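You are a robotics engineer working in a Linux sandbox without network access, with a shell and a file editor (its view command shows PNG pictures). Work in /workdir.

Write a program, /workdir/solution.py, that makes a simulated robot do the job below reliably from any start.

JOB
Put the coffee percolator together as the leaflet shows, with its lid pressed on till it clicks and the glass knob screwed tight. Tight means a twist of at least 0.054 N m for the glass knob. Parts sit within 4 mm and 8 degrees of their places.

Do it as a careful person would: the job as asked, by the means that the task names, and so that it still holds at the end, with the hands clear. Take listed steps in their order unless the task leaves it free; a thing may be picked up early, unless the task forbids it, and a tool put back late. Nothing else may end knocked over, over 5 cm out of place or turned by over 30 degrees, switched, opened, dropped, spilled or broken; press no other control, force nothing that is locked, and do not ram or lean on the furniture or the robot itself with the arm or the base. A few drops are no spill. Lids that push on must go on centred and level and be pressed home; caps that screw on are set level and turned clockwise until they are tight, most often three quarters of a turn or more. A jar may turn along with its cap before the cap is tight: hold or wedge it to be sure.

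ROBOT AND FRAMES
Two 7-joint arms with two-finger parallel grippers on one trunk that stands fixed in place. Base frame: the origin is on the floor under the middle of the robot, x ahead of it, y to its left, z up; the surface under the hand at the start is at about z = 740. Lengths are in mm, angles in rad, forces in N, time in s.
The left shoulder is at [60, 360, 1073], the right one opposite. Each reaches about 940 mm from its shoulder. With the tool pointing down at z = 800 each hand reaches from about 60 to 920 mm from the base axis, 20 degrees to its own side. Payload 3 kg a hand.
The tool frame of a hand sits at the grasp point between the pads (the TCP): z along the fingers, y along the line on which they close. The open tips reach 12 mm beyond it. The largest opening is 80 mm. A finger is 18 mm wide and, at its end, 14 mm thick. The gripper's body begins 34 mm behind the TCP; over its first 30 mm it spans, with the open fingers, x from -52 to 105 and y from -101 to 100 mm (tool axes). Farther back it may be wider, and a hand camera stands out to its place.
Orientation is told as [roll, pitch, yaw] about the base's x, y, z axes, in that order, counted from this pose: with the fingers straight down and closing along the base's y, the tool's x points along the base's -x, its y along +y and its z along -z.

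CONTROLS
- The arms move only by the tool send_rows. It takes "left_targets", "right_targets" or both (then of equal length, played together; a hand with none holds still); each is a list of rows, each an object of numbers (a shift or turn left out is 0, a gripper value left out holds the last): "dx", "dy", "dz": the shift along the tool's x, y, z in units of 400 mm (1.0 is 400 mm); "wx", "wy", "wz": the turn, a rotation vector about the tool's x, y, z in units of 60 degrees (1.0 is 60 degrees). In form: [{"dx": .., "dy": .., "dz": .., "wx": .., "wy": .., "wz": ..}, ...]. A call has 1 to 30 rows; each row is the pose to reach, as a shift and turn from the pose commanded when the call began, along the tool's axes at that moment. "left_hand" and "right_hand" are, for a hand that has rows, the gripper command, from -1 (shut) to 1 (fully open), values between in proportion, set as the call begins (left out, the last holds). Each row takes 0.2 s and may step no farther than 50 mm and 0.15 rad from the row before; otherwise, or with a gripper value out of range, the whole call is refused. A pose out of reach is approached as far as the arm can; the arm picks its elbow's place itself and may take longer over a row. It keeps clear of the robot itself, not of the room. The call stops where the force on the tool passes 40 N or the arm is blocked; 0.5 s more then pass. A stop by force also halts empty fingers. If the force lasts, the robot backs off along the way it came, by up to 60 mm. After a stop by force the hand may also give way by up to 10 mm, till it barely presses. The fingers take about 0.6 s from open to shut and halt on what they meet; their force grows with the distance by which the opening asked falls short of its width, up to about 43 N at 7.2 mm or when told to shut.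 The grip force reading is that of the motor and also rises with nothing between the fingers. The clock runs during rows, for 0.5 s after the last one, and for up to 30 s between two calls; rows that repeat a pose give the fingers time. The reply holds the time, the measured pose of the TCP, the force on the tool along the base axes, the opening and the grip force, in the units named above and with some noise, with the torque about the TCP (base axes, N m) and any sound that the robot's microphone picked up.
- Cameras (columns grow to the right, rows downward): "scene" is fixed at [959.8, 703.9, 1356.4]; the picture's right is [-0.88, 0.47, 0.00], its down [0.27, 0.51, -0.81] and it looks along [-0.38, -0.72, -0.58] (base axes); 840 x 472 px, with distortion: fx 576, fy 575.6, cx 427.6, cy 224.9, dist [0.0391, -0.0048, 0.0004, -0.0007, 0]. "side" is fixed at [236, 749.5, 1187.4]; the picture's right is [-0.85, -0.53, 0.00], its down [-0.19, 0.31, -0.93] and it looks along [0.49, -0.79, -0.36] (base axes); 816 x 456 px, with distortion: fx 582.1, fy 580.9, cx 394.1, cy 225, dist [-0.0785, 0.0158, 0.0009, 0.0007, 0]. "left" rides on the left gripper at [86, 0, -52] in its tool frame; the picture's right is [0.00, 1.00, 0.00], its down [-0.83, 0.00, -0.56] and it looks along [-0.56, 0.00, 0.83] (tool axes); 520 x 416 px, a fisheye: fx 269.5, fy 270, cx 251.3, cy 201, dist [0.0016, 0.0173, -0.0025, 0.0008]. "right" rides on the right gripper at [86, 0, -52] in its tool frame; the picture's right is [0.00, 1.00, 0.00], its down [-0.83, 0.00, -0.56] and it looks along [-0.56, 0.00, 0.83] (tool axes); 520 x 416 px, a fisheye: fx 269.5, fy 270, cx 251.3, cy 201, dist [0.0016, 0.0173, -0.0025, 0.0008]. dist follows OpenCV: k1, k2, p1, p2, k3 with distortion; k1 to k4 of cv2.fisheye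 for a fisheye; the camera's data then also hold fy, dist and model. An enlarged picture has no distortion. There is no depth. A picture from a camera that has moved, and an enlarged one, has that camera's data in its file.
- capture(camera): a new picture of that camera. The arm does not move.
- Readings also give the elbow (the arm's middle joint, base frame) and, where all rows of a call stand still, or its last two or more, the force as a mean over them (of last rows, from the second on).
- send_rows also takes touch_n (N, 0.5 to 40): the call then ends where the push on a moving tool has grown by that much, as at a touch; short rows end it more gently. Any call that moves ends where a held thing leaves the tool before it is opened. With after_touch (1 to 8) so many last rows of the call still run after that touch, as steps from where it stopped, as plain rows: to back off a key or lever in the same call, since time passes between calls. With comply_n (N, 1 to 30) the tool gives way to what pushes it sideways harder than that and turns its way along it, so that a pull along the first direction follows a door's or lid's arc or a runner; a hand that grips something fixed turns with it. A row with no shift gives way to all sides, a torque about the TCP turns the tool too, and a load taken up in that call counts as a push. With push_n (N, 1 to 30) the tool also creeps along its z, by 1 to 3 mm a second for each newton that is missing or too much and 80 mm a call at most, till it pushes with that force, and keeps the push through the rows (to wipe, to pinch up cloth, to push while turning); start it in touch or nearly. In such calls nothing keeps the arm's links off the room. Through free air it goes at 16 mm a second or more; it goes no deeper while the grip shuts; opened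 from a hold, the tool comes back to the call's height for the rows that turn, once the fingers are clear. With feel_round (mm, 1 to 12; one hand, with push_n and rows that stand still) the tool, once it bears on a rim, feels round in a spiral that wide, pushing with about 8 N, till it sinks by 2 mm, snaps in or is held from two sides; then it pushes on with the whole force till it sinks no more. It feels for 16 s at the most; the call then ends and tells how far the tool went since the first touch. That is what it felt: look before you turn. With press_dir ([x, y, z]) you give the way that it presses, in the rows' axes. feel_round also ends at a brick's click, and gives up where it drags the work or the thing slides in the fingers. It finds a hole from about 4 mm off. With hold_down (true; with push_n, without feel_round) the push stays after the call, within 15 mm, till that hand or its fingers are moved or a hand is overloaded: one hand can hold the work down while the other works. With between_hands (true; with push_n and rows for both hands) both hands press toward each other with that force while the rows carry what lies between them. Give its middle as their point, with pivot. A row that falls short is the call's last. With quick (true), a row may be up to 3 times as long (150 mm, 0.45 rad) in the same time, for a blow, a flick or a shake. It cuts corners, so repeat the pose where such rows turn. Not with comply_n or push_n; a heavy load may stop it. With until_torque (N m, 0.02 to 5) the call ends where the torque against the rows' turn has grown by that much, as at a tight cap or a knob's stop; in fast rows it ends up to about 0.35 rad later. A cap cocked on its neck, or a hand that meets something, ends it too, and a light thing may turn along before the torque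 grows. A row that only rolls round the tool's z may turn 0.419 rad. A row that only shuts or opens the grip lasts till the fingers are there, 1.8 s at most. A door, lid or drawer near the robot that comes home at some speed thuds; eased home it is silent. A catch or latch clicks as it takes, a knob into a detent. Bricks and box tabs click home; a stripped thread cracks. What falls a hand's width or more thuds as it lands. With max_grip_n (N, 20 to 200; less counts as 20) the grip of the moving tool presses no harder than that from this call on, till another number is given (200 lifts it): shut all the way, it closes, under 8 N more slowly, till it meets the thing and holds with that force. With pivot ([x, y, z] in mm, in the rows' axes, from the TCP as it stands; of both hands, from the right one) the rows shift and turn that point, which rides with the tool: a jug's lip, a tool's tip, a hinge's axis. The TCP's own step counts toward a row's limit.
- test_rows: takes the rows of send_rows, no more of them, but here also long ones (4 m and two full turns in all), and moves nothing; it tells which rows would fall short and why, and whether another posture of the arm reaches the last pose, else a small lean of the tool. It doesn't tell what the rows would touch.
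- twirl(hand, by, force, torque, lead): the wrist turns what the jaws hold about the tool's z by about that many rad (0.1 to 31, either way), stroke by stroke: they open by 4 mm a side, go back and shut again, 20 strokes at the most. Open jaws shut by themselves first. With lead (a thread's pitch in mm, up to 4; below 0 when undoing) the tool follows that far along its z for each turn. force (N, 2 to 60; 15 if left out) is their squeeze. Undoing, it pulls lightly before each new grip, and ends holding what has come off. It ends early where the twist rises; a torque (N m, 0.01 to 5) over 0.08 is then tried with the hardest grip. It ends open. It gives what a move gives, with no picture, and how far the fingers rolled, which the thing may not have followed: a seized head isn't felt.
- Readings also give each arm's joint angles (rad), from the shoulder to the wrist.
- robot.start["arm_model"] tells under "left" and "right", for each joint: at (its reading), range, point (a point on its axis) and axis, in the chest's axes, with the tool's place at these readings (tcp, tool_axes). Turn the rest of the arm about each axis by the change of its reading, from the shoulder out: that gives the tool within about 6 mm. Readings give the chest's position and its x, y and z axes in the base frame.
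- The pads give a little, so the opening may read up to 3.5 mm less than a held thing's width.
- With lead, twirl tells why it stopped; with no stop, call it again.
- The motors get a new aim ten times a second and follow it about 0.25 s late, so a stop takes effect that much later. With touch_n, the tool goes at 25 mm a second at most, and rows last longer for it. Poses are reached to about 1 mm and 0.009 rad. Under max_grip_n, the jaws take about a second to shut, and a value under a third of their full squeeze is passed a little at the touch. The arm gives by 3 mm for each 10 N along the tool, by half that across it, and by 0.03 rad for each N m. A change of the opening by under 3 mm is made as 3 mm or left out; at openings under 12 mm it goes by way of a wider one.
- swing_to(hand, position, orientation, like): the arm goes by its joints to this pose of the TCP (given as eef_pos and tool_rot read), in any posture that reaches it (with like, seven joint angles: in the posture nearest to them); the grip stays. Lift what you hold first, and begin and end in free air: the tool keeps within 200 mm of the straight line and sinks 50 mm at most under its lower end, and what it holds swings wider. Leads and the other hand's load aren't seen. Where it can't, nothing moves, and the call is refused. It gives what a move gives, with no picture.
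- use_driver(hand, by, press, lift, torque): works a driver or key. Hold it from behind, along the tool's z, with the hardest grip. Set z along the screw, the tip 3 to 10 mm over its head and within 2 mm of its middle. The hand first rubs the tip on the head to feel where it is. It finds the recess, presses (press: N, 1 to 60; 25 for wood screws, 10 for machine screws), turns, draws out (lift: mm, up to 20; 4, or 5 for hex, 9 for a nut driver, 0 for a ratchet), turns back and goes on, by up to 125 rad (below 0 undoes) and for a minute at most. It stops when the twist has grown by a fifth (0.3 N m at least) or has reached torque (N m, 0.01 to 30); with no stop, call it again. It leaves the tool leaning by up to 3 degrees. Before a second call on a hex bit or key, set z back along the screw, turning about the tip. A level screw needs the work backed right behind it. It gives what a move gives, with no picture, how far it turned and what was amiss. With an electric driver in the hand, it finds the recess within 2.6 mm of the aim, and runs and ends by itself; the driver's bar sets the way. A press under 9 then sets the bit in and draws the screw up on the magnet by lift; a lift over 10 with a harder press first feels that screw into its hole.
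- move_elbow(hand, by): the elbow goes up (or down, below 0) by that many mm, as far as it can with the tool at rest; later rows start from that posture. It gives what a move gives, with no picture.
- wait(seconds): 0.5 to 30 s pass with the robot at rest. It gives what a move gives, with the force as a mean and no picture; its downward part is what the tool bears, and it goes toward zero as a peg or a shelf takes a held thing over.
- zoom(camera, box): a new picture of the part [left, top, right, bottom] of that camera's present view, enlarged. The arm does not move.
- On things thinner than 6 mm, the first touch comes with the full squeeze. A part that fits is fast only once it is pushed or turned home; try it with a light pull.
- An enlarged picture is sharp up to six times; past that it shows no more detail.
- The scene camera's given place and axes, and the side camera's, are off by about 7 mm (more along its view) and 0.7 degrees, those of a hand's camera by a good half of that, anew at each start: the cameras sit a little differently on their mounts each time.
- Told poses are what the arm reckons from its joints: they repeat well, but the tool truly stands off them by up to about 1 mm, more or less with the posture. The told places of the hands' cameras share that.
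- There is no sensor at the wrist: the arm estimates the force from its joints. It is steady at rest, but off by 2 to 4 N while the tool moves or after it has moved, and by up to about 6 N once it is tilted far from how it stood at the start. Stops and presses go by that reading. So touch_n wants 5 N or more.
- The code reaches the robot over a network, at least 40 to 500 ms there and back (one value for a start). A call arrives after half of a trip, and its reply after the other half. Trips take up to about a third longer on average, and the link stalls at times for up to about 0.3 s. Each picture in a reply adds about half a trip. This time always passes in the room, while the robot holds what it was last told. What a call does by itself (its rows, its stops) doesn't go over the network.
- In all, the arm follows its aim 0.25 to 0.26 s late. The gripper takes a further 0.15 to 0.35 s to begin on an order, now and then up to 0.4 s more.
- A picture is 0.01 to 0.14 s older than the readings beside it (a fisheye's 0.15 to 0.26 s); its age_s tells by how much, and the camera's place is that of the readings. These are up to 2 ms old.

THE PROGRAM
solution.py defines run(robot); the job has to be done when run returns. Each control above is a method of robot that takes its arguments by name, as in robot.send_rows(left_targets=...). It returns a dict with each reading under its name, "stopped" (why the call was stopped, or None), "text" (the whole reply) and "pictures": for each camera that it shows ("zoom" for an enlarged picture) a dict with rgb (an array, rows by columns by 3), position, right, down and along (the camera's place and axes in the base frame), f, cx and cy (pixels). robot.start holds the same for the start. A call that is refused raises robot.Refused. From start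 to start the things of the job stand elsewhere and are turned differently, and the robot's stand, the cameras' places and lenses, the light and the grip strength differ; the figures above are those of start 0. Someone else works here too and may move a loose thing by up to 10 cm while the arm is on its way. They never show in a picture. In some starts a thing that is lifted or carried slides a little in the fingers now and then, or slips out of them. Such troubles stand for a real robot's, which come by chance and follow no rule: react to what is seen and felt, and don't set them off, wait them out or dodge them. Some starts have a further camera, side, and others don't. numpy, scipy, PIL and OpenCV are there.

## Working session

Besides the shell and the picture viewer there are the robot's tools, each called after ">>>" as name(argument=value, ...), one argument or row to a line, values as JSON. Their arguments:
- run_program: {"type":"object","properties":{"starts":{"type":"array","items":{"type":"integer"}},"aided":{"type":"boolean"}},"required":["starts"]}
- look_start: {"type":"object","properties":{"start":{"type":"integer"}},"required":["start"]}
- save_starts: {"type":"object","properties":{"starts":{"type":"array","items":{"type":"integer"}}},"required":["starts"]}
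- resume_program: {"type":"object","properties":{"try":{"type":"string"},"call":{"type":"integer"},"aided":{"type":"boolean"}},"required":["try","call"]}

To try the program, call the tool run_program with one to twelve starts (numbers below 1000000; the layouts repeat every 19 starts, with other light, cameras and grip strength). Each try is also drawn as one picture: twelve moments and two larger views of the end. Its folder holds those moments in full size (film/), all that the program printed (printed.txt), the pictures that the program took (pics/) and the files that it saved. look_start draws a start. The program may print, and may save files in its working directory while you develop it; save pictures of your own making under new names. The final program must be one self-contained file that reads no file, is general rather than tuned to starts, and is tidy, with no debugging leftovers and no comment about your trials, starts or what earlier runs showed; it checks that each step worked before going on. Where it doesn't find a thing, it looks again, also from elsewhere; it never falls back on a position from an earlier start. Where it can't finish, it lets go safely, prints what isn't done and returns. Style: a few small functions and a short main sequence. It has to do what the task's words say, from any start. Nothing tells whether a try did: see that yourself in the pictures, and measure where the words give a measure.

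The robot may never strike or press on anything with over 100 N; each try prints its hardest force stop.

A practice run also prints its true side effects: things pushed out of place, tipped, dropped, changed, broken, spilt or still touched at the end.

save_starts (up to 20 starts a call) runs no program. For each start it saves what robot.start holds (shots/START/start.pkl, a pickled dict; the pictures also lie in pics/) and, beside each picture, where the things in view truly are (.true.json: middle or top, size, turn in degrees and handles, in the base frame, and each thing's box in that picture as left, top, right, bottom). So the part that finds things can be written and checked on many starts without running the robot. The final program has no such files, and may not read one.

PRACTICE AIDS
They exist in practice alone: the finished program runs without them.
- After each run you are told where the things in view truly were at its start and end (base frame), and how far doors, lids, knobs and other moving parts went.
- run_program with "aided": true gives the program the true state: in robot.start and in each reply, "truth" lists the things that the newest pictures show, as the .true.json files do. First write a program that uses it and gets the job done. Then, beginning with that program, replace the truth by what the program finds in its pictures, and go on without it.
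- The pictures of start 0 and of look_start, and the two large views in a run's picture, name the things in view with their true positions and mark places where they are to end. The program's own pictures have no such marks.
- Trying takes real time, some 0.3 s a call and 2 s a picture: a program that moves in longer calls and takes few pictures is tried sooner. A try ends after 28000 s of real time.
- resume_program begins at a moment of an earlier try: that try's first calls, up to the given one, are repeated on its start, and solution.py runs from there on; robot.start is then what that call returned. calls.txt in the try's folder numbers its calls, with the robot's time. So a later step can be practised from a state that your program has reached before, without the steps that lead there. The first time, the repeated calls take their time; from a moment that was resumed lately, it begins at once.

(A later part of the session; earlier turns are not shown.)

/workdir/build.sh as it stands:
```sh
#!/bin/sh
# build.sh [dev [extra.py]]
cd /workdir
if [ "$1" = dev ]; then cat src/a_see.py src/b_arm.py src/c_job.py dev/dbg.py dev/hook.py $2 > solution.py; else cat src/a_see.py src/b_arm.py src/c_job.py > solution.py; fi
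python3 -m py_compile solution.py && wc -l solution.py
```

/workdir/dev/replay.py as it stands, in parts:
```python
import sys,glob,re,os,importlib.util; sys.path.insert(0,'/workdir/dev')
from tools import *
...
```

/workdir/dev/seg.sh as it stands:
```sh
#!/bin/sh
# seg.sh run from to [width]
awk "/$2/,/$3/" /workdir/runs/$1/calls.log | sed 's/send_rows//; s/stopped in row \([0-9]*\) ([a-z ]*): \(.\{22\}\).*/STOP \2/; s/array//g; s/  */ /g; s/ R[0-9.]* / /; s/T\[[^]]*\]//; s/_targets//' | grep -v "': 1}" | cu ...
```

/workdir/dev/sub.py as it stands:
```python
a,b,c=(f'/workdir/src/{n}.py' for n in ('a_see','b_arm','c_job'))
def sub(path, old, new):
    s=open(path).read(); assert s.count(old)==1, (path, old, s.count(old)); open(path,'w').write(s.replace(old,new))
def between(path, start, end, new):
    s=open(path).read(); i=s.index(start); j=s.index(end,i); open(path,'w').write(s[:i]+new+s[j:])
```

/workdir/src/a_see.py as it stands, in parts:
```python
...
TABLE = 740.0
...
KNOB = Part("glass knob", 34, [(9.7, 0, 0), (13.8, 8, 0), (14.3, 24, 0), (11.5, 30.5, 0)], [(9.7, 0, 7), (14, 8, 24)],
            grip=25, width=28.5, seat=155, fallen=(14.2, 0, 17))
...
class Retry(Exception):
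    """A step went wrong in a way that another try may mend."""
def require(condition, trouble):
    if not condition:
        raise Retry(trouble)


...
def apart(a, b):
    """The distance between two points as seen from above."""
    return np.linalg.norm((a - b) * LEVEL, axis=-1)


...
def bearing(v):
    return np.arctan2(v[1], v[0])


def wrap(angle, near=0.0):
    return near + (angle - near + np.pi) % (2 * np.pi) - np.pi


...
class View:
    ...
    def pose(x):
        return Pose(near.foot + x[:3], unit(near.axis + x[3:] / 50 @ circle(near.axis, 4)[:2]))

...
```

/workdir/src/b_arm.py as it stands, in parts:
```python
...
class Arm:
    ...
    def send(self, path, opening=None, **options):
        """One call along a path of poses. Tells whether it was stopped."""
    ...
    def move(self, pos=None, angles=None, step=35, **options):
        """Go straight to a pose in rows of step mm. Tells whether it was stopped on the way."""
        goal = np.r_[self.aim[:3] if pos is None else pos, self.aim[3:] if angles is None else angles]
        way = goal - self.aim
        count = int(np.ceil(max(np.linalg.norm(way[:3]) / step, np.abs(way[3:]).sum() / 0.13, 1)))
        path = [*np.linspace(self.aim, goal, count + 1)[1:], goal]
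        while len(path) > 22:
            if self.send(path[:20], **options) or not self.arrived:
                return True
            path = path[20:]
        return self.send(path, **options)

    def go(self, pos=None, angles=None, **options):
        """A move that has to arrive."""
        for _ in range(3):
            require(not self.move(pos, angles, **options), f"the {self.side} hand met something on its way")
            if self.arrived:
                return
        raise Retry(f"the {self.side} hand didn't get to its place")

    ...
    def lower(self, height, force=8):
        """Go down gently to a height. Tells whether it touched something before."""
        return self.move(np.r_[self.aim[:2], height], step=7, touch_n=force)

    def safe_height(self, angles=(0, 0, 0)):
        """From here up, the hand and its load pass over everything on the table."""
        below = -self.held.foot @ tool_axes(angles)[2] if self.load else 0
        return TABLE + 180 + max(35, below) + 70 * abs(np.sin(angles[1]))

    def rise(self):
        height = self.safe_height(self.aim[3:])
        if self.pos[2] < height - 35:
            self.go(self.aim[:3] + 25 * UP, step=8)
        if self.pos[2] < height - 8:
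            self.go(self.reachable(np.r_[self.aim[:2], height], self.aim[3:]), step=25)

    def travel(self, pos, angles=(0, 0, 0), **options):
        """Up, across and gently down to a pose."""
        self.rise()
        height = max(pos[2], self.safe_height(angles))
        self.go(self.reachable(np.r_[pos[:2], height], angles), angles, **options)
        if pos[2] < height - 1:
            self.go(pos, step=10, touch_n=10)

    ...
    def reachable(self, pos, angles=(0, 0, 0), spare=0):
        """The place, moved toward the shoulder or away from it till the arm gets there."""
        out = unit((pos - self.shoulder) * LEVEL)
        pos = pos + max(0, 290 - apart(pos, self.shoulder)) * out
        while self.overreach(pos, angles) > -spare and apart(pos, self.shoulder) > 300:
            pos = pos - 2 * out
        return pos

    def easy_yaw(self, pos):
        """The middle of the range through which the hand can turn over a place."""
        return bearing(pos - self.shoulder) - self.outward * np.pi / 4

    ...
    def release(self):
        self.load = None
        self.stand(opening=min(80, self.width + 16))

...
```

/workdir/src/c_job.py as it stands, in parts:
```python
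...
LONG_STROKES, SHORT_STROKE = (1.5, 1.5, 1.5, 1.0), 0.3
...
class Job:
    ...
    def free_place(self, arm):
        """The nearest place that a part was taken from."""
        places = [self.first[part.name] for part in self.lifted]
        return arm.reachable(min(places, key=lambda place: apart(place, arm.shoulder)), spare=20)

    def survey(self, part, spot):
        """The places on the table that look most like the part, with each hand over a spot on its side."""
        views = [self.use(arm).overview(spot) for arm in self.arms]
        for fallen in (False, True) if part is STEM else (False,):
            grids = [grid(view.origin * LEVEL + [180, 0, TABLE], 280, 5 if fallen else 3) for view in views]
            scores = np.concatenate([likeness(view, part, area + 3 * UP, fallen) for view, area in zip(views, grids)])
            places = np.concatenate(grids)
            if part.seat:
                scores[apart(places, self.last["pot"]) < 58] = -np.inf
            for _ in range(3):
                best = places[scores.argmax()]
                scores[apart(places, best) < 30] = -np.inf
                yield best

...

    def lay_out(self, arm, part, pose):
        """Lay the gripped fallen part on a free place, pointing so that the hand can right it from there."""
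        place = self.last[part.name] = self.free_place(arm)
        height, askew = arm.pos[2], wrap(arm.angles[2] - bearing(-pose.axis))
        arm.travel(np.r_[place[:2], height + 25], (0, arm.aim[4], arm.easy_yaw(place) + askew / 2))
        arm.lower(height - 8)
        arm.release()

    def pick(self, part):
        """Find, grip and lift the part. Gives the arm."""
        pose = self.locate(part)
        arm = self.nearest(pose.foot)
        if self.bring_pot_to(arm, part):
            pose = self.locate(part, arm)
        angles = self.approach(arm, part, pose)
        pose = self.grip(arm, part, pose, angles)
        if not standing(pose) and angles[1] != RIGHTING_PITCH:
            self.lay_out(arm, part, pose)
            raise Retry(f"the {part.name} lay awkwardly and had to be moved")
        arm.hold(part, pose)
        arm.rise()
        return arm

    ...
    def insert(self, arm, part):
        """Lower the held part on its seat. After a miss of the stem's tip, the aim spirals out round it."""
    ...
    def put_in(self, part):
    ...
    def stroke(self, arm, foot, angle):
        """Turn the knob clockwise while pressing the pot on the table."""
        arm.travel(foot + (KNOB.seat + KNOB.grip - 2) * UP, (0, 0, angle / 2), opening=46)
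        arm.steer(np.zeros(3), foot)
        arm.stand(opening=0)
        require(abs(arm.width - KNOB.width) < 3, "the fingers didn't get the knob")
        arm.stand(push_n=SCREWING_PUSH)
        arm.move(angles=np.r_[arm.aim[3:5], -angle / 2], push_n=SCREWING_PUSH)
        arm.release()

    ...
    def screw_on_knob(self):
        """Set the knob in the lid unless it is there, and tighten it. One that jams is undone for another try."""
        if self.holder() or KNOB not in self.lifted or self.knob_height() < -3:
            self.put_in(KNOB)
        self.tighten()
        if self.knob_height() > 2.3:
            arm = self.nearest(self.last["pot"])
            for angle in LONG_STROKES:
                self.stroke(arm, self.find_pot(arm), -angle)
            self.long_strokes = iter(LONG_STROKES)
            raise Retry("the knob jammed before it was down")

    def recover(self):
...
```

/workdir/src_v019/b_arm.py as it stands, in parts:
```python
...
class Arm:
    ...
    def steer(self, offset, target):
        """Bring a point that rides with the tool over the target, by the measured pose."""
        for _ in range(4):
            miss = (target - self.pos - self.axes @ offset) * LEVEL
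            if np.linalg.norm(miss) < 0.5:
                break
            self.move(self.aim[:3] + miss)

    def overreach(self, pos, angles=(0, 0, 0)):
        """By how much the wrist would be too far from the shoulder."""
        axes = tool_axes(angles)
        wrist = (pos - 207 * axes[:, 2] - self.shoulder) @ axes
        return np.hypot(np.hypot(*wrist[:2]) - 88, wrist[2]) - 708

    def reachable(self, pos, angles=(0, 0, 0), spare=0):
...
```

```bash
cd /workdir; for r in 105 106; do echo == $r; dev/seg.sh 024_start$r 'TEST DROP' 'xxx' 330 | awk '/FIT .* glass|TEST|>>|right_hand.: -1|left_hand.: -1/' | cut -c1-200 | head -32; done
```

```text
== 105
>> TEST DROP glass knob [ 608.3 -210.3 980. ]
#115 {'right': 6, 'right_hand': -1.0} | t170.9 [634.7, -151.5, 994.7] [-0.002, 0.0, 0.0] F[0.4, -2.2, -1.3]  w0.0 g17.3 
>> Trying again: the glass knob slipped out of the fingers
#120 {'left': 4, 'left_hand': -1.0} | t179.9 [672.6, 52.4, 957.5] [0.0, 0.002, -0.004] F[0.0, -0.7, -0.1]  w0.0 g16.4 
>> top -8.5
 FIT recognise glass knob [0.16, 0.16, 0.16, 0.15] ('None', ([ 584., -284., 744.])) truth [ 698. -185. 738.] t90 y150.0
 FIT recognise glass knob [0.19, 0.19, 0.33, 0.3] (([ 689.2, -201. , 760.7]), ([51.4, 85.8, -1.7])) [0.31, 0.35] truth [ 698. -185. 738.] t90 y150.0
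 FIT grip glass knob [0.36] (([ 688.7, -201.7, 760. ]), ([50.6, 86.2, 0.3])) [0.32] truth [ 698. -185. 738.] t90 y150.0
#149 {'right': 6, 'right_hand': -1.0} | t228.7 [697.6, -186.9, 760.8] [0.002, 0.002, 1.032] F[-0.3, -0.9, -1.1]  w27.1 g22.0 
>> Trying again: the glass knob lay awkwardly and had to be moved
#163 {'left': 4, 'left_hand': -1.0} | t263.6 [671.9, 52.9, 956.7] [0.0, 0.002, -0.003] F[-0.3, 0.2, 0.1]  w0.0 g16.3 
>> top -8.6
 FIT recognise glass knob [0.14, 0.13, 0.28, 0.27] (([ 581.8, -311.3, 759.5]), ([-74.1, 67.1, -0.5])) [0.28, 0.29] truth [ 568. -300. 739.] t90 y-130.0
 FIT grip glass knob [0.29] (([ 581.8, -311.1, 759.3]), ([-75.4, 65.6, -1.7])) [0.25] truth [ 568. -300. 739.] t90 y-130.0
#182 {'right': 6, 'right_hand': -1.0} | t300.0 [568.4, -299.3, 766.1] [-0.001, -0.312, -0.737] F[0.7, -1.6, 0.0]  w27.6 g21.5 
>> TEST DROP glass knob [ 568.7 -298.8 814.1]
#186 {'right': 6, 'right_hand': -1.0} | t305.9 [568.5, -299.0, 860.2] [-0.001, -0.312, -0.737] F[0.5, -1.5, -0.7]  w0.0 g17.4 
>> Trying again: the glass knob slipped out of the fingers
#194 {'left': 4, 'left_hand': -1.0} | t319.9 [672.4, 52.4, 957.0] [0.0, 0.002, -0.003] F[-0.5, -0.3, 0.1]  w0.0 g17.0 
>> top -9.0
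 FIT recognise glass knob [0.16, 0.15, 0.16, 0.15] ('None', ([ 584., -283., 744.])) truth [ 537. -281. 738.] t90 y-135.0
 FIT recognise glass knob [0.15, 0.16, 0.25, 0.24] (([ 549.7, -292.1, 757.4]), ([-72.2, 68.6, 9.2])) [0.26, 0.25] truth [ 537. -281. 738.] t90 y-135.0
 FIT grip glass knob [0.22] (([ 552.5, -295.2, 758.2]), ([-73.6, 67.3, 7.8])) [0.16] truth [ 537. -281. 738.] t90 y-135.0
#226 {'right': 6, 'right_hand': -1.0} | t374.7 [540.1, -283.5, 766.0] [-0.006, -0.313, -0.757] F[1.1, -0.6, 0.0]  w27.1 g22.2 
>> Trying again: the right hand met something on its way
#246 {'left': 4, 'left_hand': -1.0} | t417.2 [672.2, 53.3, 956.5] [0.0, 0.002, -0.003] F[0.8, 0.4, -0.8]  w0.0 g16.6 
>> top 0.8
#254 {'left': 6, 'left_hand': -1.0} | t428.6 [674.2, 54.4, 918.3] [0.005, -0.002, 0.747] F[-0.8, -1.1, 0.3]  w35.6 g22.6 
>> Trying again: the fingers didn't get the knob
#261 {'left': 4, 'left_hand': -1.0} | t437.5 [674.2, 54.3, 957.6] [0.002, 0.005, -0.002] F[-0.6, 0.8, -0.1]  w0.0 g17.4 
>> top 0.5
#269 {'left': 6, 'left_hand': -1.0} | t449.1 [674.2, 54.5, 918.1] [0.005, 0.0, 0.749] F[-0.5, -0.4, -0.4]  w35.6 g21.6 
== 106
>> TEST DROP glass knob [ 594.7 -331.3 815.1]
#133 {'right': 6, 'right_hand': -1.0} | t210.9 [594.5, -331.1, 862.0] [0.0, 0.0, 1.398] F[0.4, -0.4, 1.1]  w0.0 g17.8 
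>> Trying again: the glass knob slipped out of the fingers
#140 {'right': 4, 'right_hand': -1.0} | t222.0 [715.8, -23.5, 958.1] [0.002, 0.0, 0.0] F[2.3, -0.6, 0.3]  w0.0 g17.7 
>> top -7.9
 FIT recognise glass knob [0.07, 0.06, 0.12, 0.09] ('None', ([ 589., -311., 744.])) truth [ 473. -375. 734.] t90 y129.0
 FIT recognise glass knob [0.23, 0.23, 0.27, 0.26] (([ 484.7, -365.3, 758.2]), ([-77.5, -63.2, -0. ])) [0.35, 0.33] truth [ 473. -375. 734.] t90 y129.0
 FIT grip glass knob [0.22] (([ 483.1, -366.8, 757.4]), ([-77.8, -62.8, 1.4])) [0.21] truth [ 473. -375. 734.] t90 y129.0
#169 {'right': 6, 'right_hand': -1.0} | t272.5 [469.9, -376.8, 757.5] [0.0, -0.311, 0.686] F[-1.5, 0.8, 0.9]  w27.2 g22.5 
>> TEST DROP glass knob [ 715.4 -92.2 1019.6]
#177 {'right': 6, 'right_hand': -1.0} | t286.9 [715.3, -82.4, 1019.7] [0.0, 0.629, -0.784] F[-1.4, -0.6, 1.7]  w0.0 g16.7 
>> Trying again: the glass knob slipped out of the fingers
#181 {'right': 4, 'right_hand': -1.0} | t292.6 [715.5, -24.0, 957.5] [-0.004, 0.0, -0.002] F[1.1, -1.2, 1.6]  w0.0 g16.4 
>> top -7.8
 FIT recognise glass knob [0.0, 0.0, 0.01, 0.01] ('None', ([ 454., -366., 744.])) truth [ 673. -152. 732.] t104 y160.0
 FIT recognise glass knob [0.18, 0.18, 0.15, 0.15] (([ 669.4, -157.1, 747.2]), ([ 0. , 0.2, 100. ])) [0.29, 0.26] truth [ 673. -152. 732.] t104 y160.0
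 FIT grip glass knob [0.27] (([ 669. , -159.7, 746.9]), ([ 0.4, 0.6, 100. ])) [0.28] truth [ 673. -152. 732.] t104 y160.0
#211 {'right': 6, 'right_hand': -1.0} | t342.9 [669.4, -159.4, 771.9] [-0.002, 0.004, 1.197] F[0.4, -0.6, 0.1]  w27.2 g21.3 
#241 {'right': 6, 'right_hand': -1.0} | t399.2 [716.0, -22.8, 917.8] [-0.004, -0.001, 0.74] F[1.6, 0.7, 1.8]  w33.8 g22.0 
>> Trying again: the fingers didn't get the knob
#248 {'right': 4, 'right_hand': -1.0} | t409.3 [716.7, -22.0, 957.6] [-0.002, -0.002, -0.011] F[0.4, 0.1, -0.1]  w0.0 g15.6 
>> top 1.0
#256 {'right': 6, 'right_hand': -1.0} | t421.6 [716.2, -22.5, 917.6] [-0.001, -0.002, 0.74] F[2.3, -0.1, 0.4]  w34.6 g22.3 
>> Trying again: the fingers didn't get the knob
#263 {'right': 4, 'right_hand': -1.0} | t431.4 [716.2, -22.5, 957.4] [0.002, -0.007, -0.008] F[0.9, -1.8, -1.5]  w0.0 g15.3 
>> top 0.7
#276 {'right': 6, 'right_hand': -1.0} | t448.6 [716.1, -22.4, 918.3] [0.0, -0.009, 0.74] F[1.3, -1.7, 0.9]  w34.7 g21.9 
>> Trying again: the fingers didn't get the knob
#283 {'right': 4, 'right_hand': -1.0} | t458.2 [715.7, -23.0, 957.7] [-0.002, -0.005, -0.009] F[1.4, 0.0, 1.6]  w0.0 g12.9 
>> top 1.0
#291 {'right': 6, 'right_hand': -1.0} | t469.9 [715.6, -22.5, 917.1] [0.0, -0.009, 0.491] F[1.3, -0.5, 2.1]  w31.7 g22.0 
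>> Trying again: the fingers didn't get the knob
```

View /workdir/runs/024_start106/film.png

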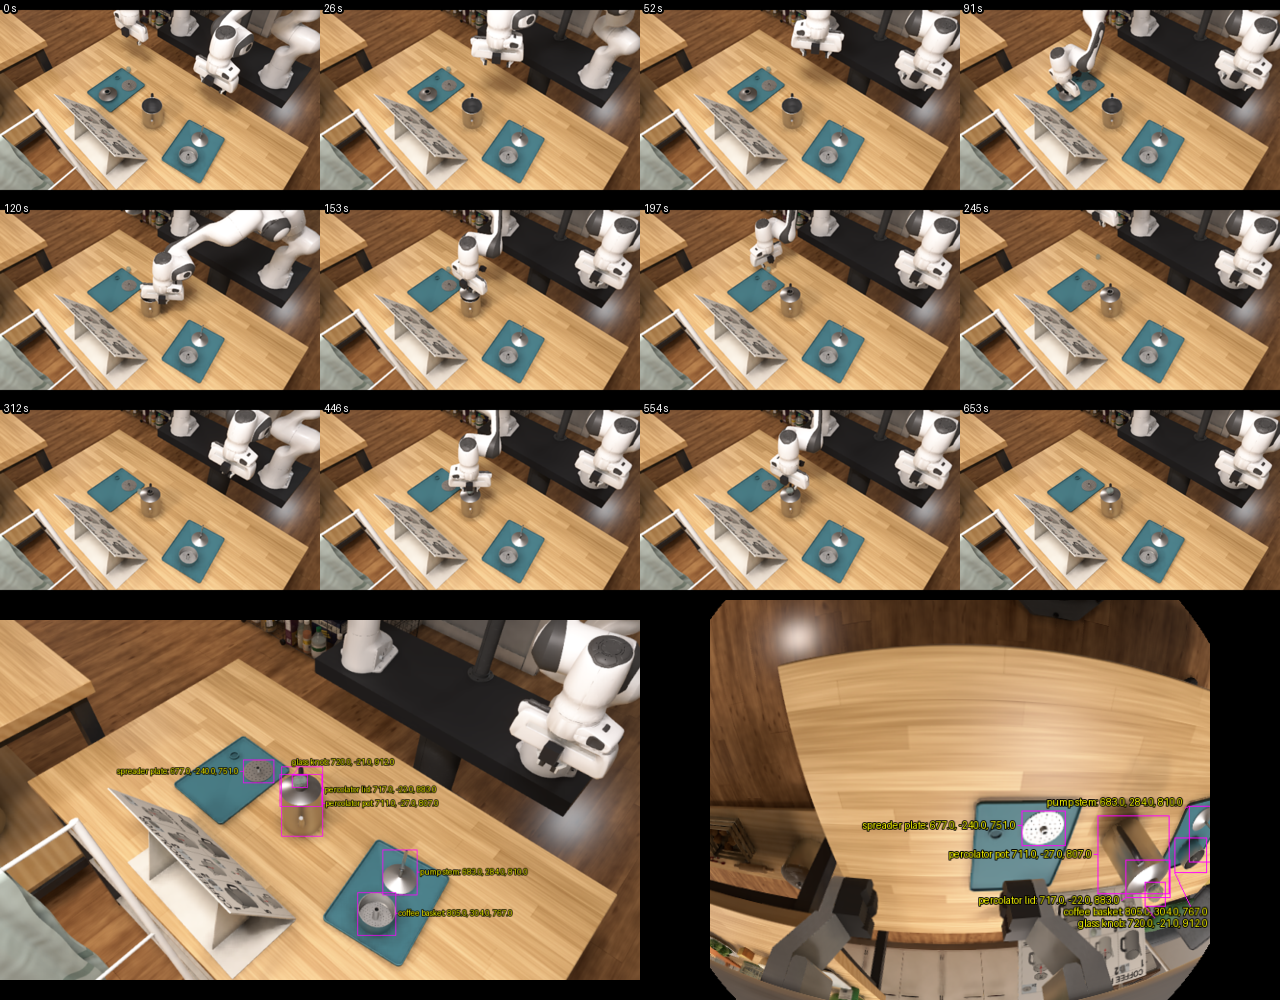

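```bash
cd /workdir; for r in 96 99 102 101; do echo == $r; dev/seg.sh 024_start$r 'TEST DROP' 'xxx' 330 | grep -B4 -m2 "met something\|didn't get to" | cut -c1-200; done; echo; dev/seg.sh 024_start97 '^#217' 'Done: screw' | head -40 | cut -c1-170; grep -c swing_to runs/024*/calls.log
```

```text
== 96
 FIT recognise glass knob [0.14, 0.13, 0.18, 0.18] (([1049.4, 190.6, 753.9]), ([15. , 98.8, 2. ])) [0.31, 0.07] truth [ 627. -270. 735.] t106 y-77.0
#586 {'left': 20, 'left_hand': 0.26} | t1126.8 [834.2, 240.0, 971.5] [0.002, -0.245, -1.141] F[0.9, 0.0, 0.8]  w50.2 g0.0 
#587 {'left': 6, 'left_hand': 0.26} | t1128.7 [835.9, 240.7, 976.4] [0.003, -0.311, -1.72] F[0.9, 0.6, 0.9]  w50.2 g0.1 
#588 {'touch_n': 10, 'left': 20} | t1130.5 [849.6, 238.6, 963.8] [0.0, -0.307, -1.721] F[0.1, 2.8, 0.8]  w50.2 g0.0 
>> Trying again: the left hand met something on its way
--
 FIT recognise glass knob [0.13, 0.14, 0.17, 0.16] (([1045.8, 191.3, 757.4]), ([ 7.5, 98.8, 13.7])) [0.26, 0.09] truth [ 627. -270. 735.] t106 y-77.0
#1059 {'left': 20, 'left_hand': 0.26} | t2062.0 [839.1, 238.9, 972.4] [-0.004, -0.246, -1.079] F[-0.7, 0.1, 1.0]  w50.2 g0.0 
#1060 {'left': 6, 'left_hand': 0.26} | t2064.2 [841.2, 239.5, 976.1] [0.0, -0.312, -1.648] F[0.5, 1.1, 0.6]  w50.2 g0.1 
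#1061 {'touch_n': 10, 'left': 20} | t2065.9 [854.7, 237.5, 963.3] [0.0, -0.309, -1.647] F[-0.1, 0.5, 0.7]  w50.2 g0.0 
>> Trying again: the left hand met something on its way
== 99
 FIT recognise glass knob [0.02, 0.02, 0.06, 0.06] ('None', ([632., 204., 744.])) truth [ 567. -150. 741.] t90 y100.0
#1331 {'left': 11} | t2488.2 [745.5, 58.3, 954.5] [0.002, 0.002, 0.18] F[-1.6, -0.7, -1.5]  w0.0 g16.6 
#1332 {'left': 3} | t2489.1 [745.3, 58.1, 955.2] [0.0, 0.0, 0.182] F[-1.8, -1.3, -1.6]  w0.0 g16.0 
#1333 {'left': 3} | t2490.1 [745.3, 58.1, 955.1] [0.0, 0.0, 0.182] F[-1.9, -1.3, -1.6]  w0.0 g16.8 
>> Trying again: the left hand didn't get to its place
== 102
 FIT recognise glass knob [0.24, 0.24, 0.23, 0.21] ('None', ([621., 232., 744.])) truth [ 267. -1067. -6.] t90 y64.0
#852 {'left': 11} | t1345.8 [760.5, 74.0, 958.0] [-0.004, -0.014, 0.122] F[-1.4, -0.3, -0.5]  w0.0 g33.7 
#853 {'left': 3} | t1346.6 [760.3, 73.6, 958.3] [-0.005, -0.014, 0.122] F[-1.4, -0.2, -0.5]  w0.0 g34.0 
#854 {'left': 3} | t1347.4 [760.3, 73.6, 958.3] [-0.005, -0.014, 0.122] F[-1.5, -0.2, -0.5]  w0.0 g33.9 
>> Trying again: the left hand didn't get to its place
== 101
#303 zoom {'camera': 'left', 'box': [197, 80, 306, 189]}
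#304 {'left': 11} | t578.4 [648.6, 32.9, 956.3] [0.002, 0.007, 1.173] F[-1.0, 0.2, -1.6]  w0.0 g28.0 
#305 {'left': 2} | t579.6 [648.6, 35.4, 956.5] [0.002, 0.007, 1.18] F[0.3, -2.2, -0.2]  w0.0 g27.3 
#306 {'left': 2} | t580.9 [648.4, 32.2, 956.1] [0.002, 0.01, 1.172] F[0.6, 0.5, 0.6]  w0.0 g26.8 
>> Trying again: the left hand didn't get to its place
--
#710 zoom {'camera': 'left', 'box': [199, 80, 308, 190]}
#711 {'left': 11} | t1302.1 [646.5, 32.4, 956.6] [-0.003, 0.016, 1.176] F[-0.2, 1.1, 0.0]  w0.0 g27.2 
#712 {'left': 2} | t1303.1 [646.5, 32.3, 956.5] [-0.005, 0.016, 1.176] F[-0.3, 1.1, 0.0]  w0.0 g27.0 
#713 {'left': 2} | t1304.0 [646.6, 32.3, 956.5] [-0.005, 0.016, 1.176] F[-0.3, 1.1, -0.1]  w0.0 g27.4 
>> Trying again: the left hand didn't get to its place

#217 zoom {'camera': 'right', 'box': [292, 62, 497, 267]}
 FIT recognise pot [0.93] (([703.9, 92.9, 739.6]), ([ 0.1, 0.1, 100. ])) [[1.0, 1.0, 1.0]] truth [705.8 92.1 740. ] t0 y166.0
#218 {'right': 20} | t367.1 [701.9, 14.0, 1019.4] [0.002, 0.427, -0.536] F[-0.4, 0.8, -2.9]  w27.8 g43.5 
>> Trying again: the right hand met something on its way
#219 {'right': 9} | t369.5 [704.1, -24.5, 1016.7] [0.0, 0.004, -0.003] F[-0.7, 1.8, -1.7]  w27.8 g43.8 
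#221 zoom {'camera': 'right', 'box': [294, 62, 499, 268]}
 FIT recognise pot [0.93] (([704. , 92.7, 739.7]), ([ 0.3, 0.2, 100. ])) [[1.0, 1.0, 1.0]] truth [705.8 92.1 740. ] t0 y166.0
#222 {'right': 20} | t372.8 [703.0, 12.6, 1018.1] [0.0, 0.402, -0.501] F[2.2, 0.8, -1.2]  w27.8 g43.6 
>> Trying again: the right hand met something on its way
#223 {'right': 8} | t375.0 [704.5, -24.5, 1017.7] [0.002, -0.004, 0.0] F[0.8, 0.6, -1.4]  w27.8 g44.2 
#225 zoom {'camera': 'right', 'box': [293, 61, 498, 266]}
 FIT recognise pot [0.93] (([703.9, 92.6, 740. ]), ([ 0.2, 0.2, 100. ])) [[1.0, 1.0, 1.0]] truth [705.8 92.1 740. ] t0 y166.0
#226 {'right': 20} | t378.2 [703.0, 14.6, 1018.7] [0.005, 0.429, -0.538] F[-2.2, 1.4, -0.9]  w27.8 g44.1 
>> Trying again: the right hand met something on its way
#227 {'right': 16} | t382.2 [501.0, -308.7, 1021.6] [0.012, 1.257, -1.558] F[-2.6, 2.8, -2.0]  w27.8 g43.7 
#228 {'touch_n': 10, 'right': 21} | t390.8 [501.2, -308.7, 827.3] [0.014, 1.257, -1.557] F[-2.9, 0.6, 0.0]  w27.8 g43.9 
#229 {'right': 2} | t391.8 [500.1, -307.9, 827.5] [0.012, 1.256, -1.557] F[-1.8, 0.1, -0.1]  w27.8 g43.8 
#230 {'right': 2} | t392.8 [499.2, -307.5, 827.5] [0.012, 1.256, -1.557] F[-1.4, 0.2, -0.2]  w27.8 g44.2 
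#231 {'right': 2} | t393.7 [500.0, -306.5, 827.2] [0.012, 1.256, -1.557] F[-0.6, 0.5, -0.8]  w27.8 g43.9 
#232 {'right': 2} | t394.7 [500.0, -306.6, 827.3] [0.012, 1.256, -1.557] F[-0.6, 0.5, -0.9]  w27.8 g44.0 
#233 {'right': 2} | t395.7 [499.5, -307.5, 827.4] [0.012, 1.256, -1.557] F[-1.3, 1.5, -1.3]  w27.8 g44.2 
#234 {'touch_n': 8, 'right': 10} | t398.7 [500.1, -307.2, 775.9] [0.012, 1.256, -1.557] F[-1.5, 2.6, 2.1]  w27.8 g44.3 STOP the force on the tool 
#235 {'right': 6, 'right_hand': 0.09} | t400.9 [500.1, -307.4, 775.9] [0.012, 1.256, -1.559] F[-1.2, 1.9, -0.4]  w43.8 g0.1 
#236 {'right': 5} | t402.5 [499.8, -307.4, 800.4] [0.012, 1.256, -1.559] F[-0.9, 1.1, -2.8]  w43.8 g0.0 
#237 {'right': 10} | t405.0 [498.5, -306.9, 1021.8] [0.01, 1.255, -1.559] F[-2.5, 1.1, -1.3]  w43.8 g0.0 
#238 {'right': 20} | t409.6 [493.2, -307.3, 961.0] [-0.004, 0.11, -0.143] F[0.9, 0.9, 1.5]  w43.8 g0.0 
#239 {'right': 3} | t410.8 [491.8, -307.1, 954.7] [-0.002, -0.003, 0.0] F[0.2, 0.2, 0.4]  w43.8 g0.1 
#241 zoom {'camera': 'right', 'box': [196, 80, 306, 190]}
#242 {'right': 11} | t414.4 [496.7, -313.6, 955.1] [0.0, -0.002, 1.199] F[2.0, 1.1, 0.3]  w43.8 g0.1 
#244 zoom {'camera': 'right', 'box': [196, 80, 305, 189]}
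 FIT recognise glass knob [0.28, 0.28, 0.09, 0.09] (([ 499.8, -306.7, 739.3]), ([ -1.7, 0.5, 100. ])) [0.25, 0.21] truth [ 500. -307. 740.] t0 y-67.0
#245 {'right': 11, 'right_hand': 0.26} | t420.3 [498.3, -306.4, 954.7] [0.0, -0.002, 0.003] F[-1.0, -0.9, 0.0]  w50.8 g0.2 
#246 {'touch_n': 10, 'right': 17} | t427.2 [499.0, -307.2, 804.0] [0.0, -0.002, 0.005] F[-1.4, 1.6, -0.5]  w50.8 g0.1 
#248 zoom {'camera': 'right', 'box': [163, 143, 341, 320]}
 FIT grip glass knob [0.27] (([ 499.7, -306. , 739.4]), ([ 0.1, -0.5, 100. ])) [0.17] truth [ 500. -307. 740.] t0 y-67.0
#249 {'right': 2} | t429.2 [499.3, -306.3, 804.3] [0.0, -0.002, 0.005] F[-1.3, 1.4, -0.6]  w50.8 g0.1 
#250 {'right': 2} | t430.2 [499.3, -306.4, 804.3] [0.0, -0.002, 0.005] F[-1.4, 1.6, -0.6]  w50.8 g0.1 
#251 {'right': 2} | t431.1 [500.2, -305.9, 804.1] [0.0, -0.002, 0.005] F[-1.1, 1.5, -1.1]  w50.8 g0.1 
#252 {'touch_n': 8, 'right': 7} | t433.5 [500.4, -306.5, 764.2] [0.0, -0.002, 0.005] F[0.2, 0.2, 0.4]  w50.8 g0.1 
#253 {'right': 6, 'right_hand': -1.0} | t435.7 [500.4, -306.6, 764.2] [0.0, -0.002, 0.005] F[0.3, 0.1, 0.5]  w27.0 g44.4 
runs/024_start100/calls.log:0
runs/024_start101/calls.log:7
runs/024_start102/calls.log:5
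runs/024_start103/calls.log:0
runs/024_start104/calls.log:0
runs/024_start105/calls.log:1
runs/024_start106/calls.log:0
runs/024_start95/calls.log:0
runs/024_start96/calls.log:10
runs/024_start97/calls.log:0
runs/024_start98/calls.log:2
runs/024_start99/calls.log:13
```

```bash
cd /workdir; cat > /tmp/e3.py <<'E'
import sys; sys.path.insert(0,'/workdir/dev')
from sub import *
between(b,'        way = goal - self.aim\n','    def go(self','''        for _ in range(4):
            way = goal - self.aim
            count = int(np.ceil(max(np.linalg.norm(way[:3]) / step, np.abs(way[3:]).sum() / 0.13, 1)))
            path = [*np.linspace(self.aim, goal, count + 1)[1:], goal]
            if len(path) <= 22:
                return self.send(path, **options)
            if self.send(path[:20], **options):
                return True
        self.arrived = False
        return False

''')
sub(b,'''        """Up, across and gently down to a pose."""
        self.rise()
        height = max(pos[2], self.safe_height(angles))
''','''        """Up, across and gently down to a pose. The hand tilts far only where the arm has reach to spare."""
        self.rise()
        height = max(pos[2], self.safe_height(angles))
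        if abs(angles[1] - self.aim[4]) > 0.8:
            self.go(self.reachable(np.r_[self.aim[:2], max(height, self.pos[2])], spare=120), angles)
''')
sub(c,'''        """The nearest place that a part was taken from."""
        places = [self.first[part.name] for part in self.lifted]
''','''        """The nearest place that a steel part was taken from."""
        places = [self.first[part.name] for part in self.lifted if part is not KNOB]
''')
sub(c,'''            places = np.concatenate(grids)
''','''            places = np.concatenate(grids)
            scores[np.min([apart(places, arm.shoulder) for arm in self.arms], 0) > 880] = -np.inf
''')
between(c,'    def lay_out(self','    def pick(self','''    def lay_out(self, arm, part, askew=0.0):
        """Lay a fallen part, gripped askew by that angle, on a free place, pointing so that the hand can right it."""
        place = self.last[part.name] = self.free_place(arm)
        arm.travel(np.r_[place[:2], TABLE + 50], (0, arm.aim[4], arm.easy_yaw(place) + askew / 2))
        arm.lower(TABLE + 8)
        arm.release()

''')
sub(c,'self.lay_out(arm, part, pose)','self.lay_out(arm, part, wrap(angles[2] - bearing(-pose.axis)))')
sub(c,'''        require(abs(arm.width - KNOB.width) < 3, "the fingers didn't get the knob")
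''','''        if arm.width > KNOB.width + 3:
            self.lay_out(arm, KNOB)
            raise Retry("the knob lay across the lid and had to be moved")
        require(arm.width > KNOB.width - 3, "the fingers didn't get the knob")
''')
sub(c,'''            self.put_in(KNOB)
''','''            self.long_strokes = iter(LONG_STROKES)
            self.put_in(KNOB)
''')
E
python3 /tmp/e3.py && ./build.sh; awk 'length>120{print FILENAME": "FNR": "length}' src/*.py; grep -h -A1 "left_hand': -1.0} | t[0-9.]* \[[0-9.]*, [-0-9.]*, 91[6-9]\|right_hand': -1.0} | t[0-9.]* \[[0-9.]*, [-0-9.]*, 91[6-9]" runs/02[014]*/calls.log | grep "_hand': -1.0" | grep -o " w[0-9.]* " | sort | uniq -c | awk '{printf "%s×%s ",$2,$1}'
```

```text
834 solution.py
w0.0×2 w26.8×1 w26.9×9 w27.0×7 w27.1×4 w27.2×8 w27.3×7 w27.4×7 w27.5×7 w27.7×5 w27.8×6 w27.9×6 w28.0×2 w28.1×7 w28.2×5 w28.3×1 w28.4×5 w28.5×9 w28.6×15 w28.7×5 w28.8×18 w28.9×10 w29.0×3 w29.1×2 w29.2×1 w30.6×1 w31.7×1 w31.9×1 w32.0×3 w32.2×1 w32.6×1 w33.8×1 w34.5×1 w34.6×1 w34.7×1 w35.2×4 w35.6×3 
```

```bash
cd /workdir; ./build.sh dev dev/inject.py
```

```text
957 solution.py
```

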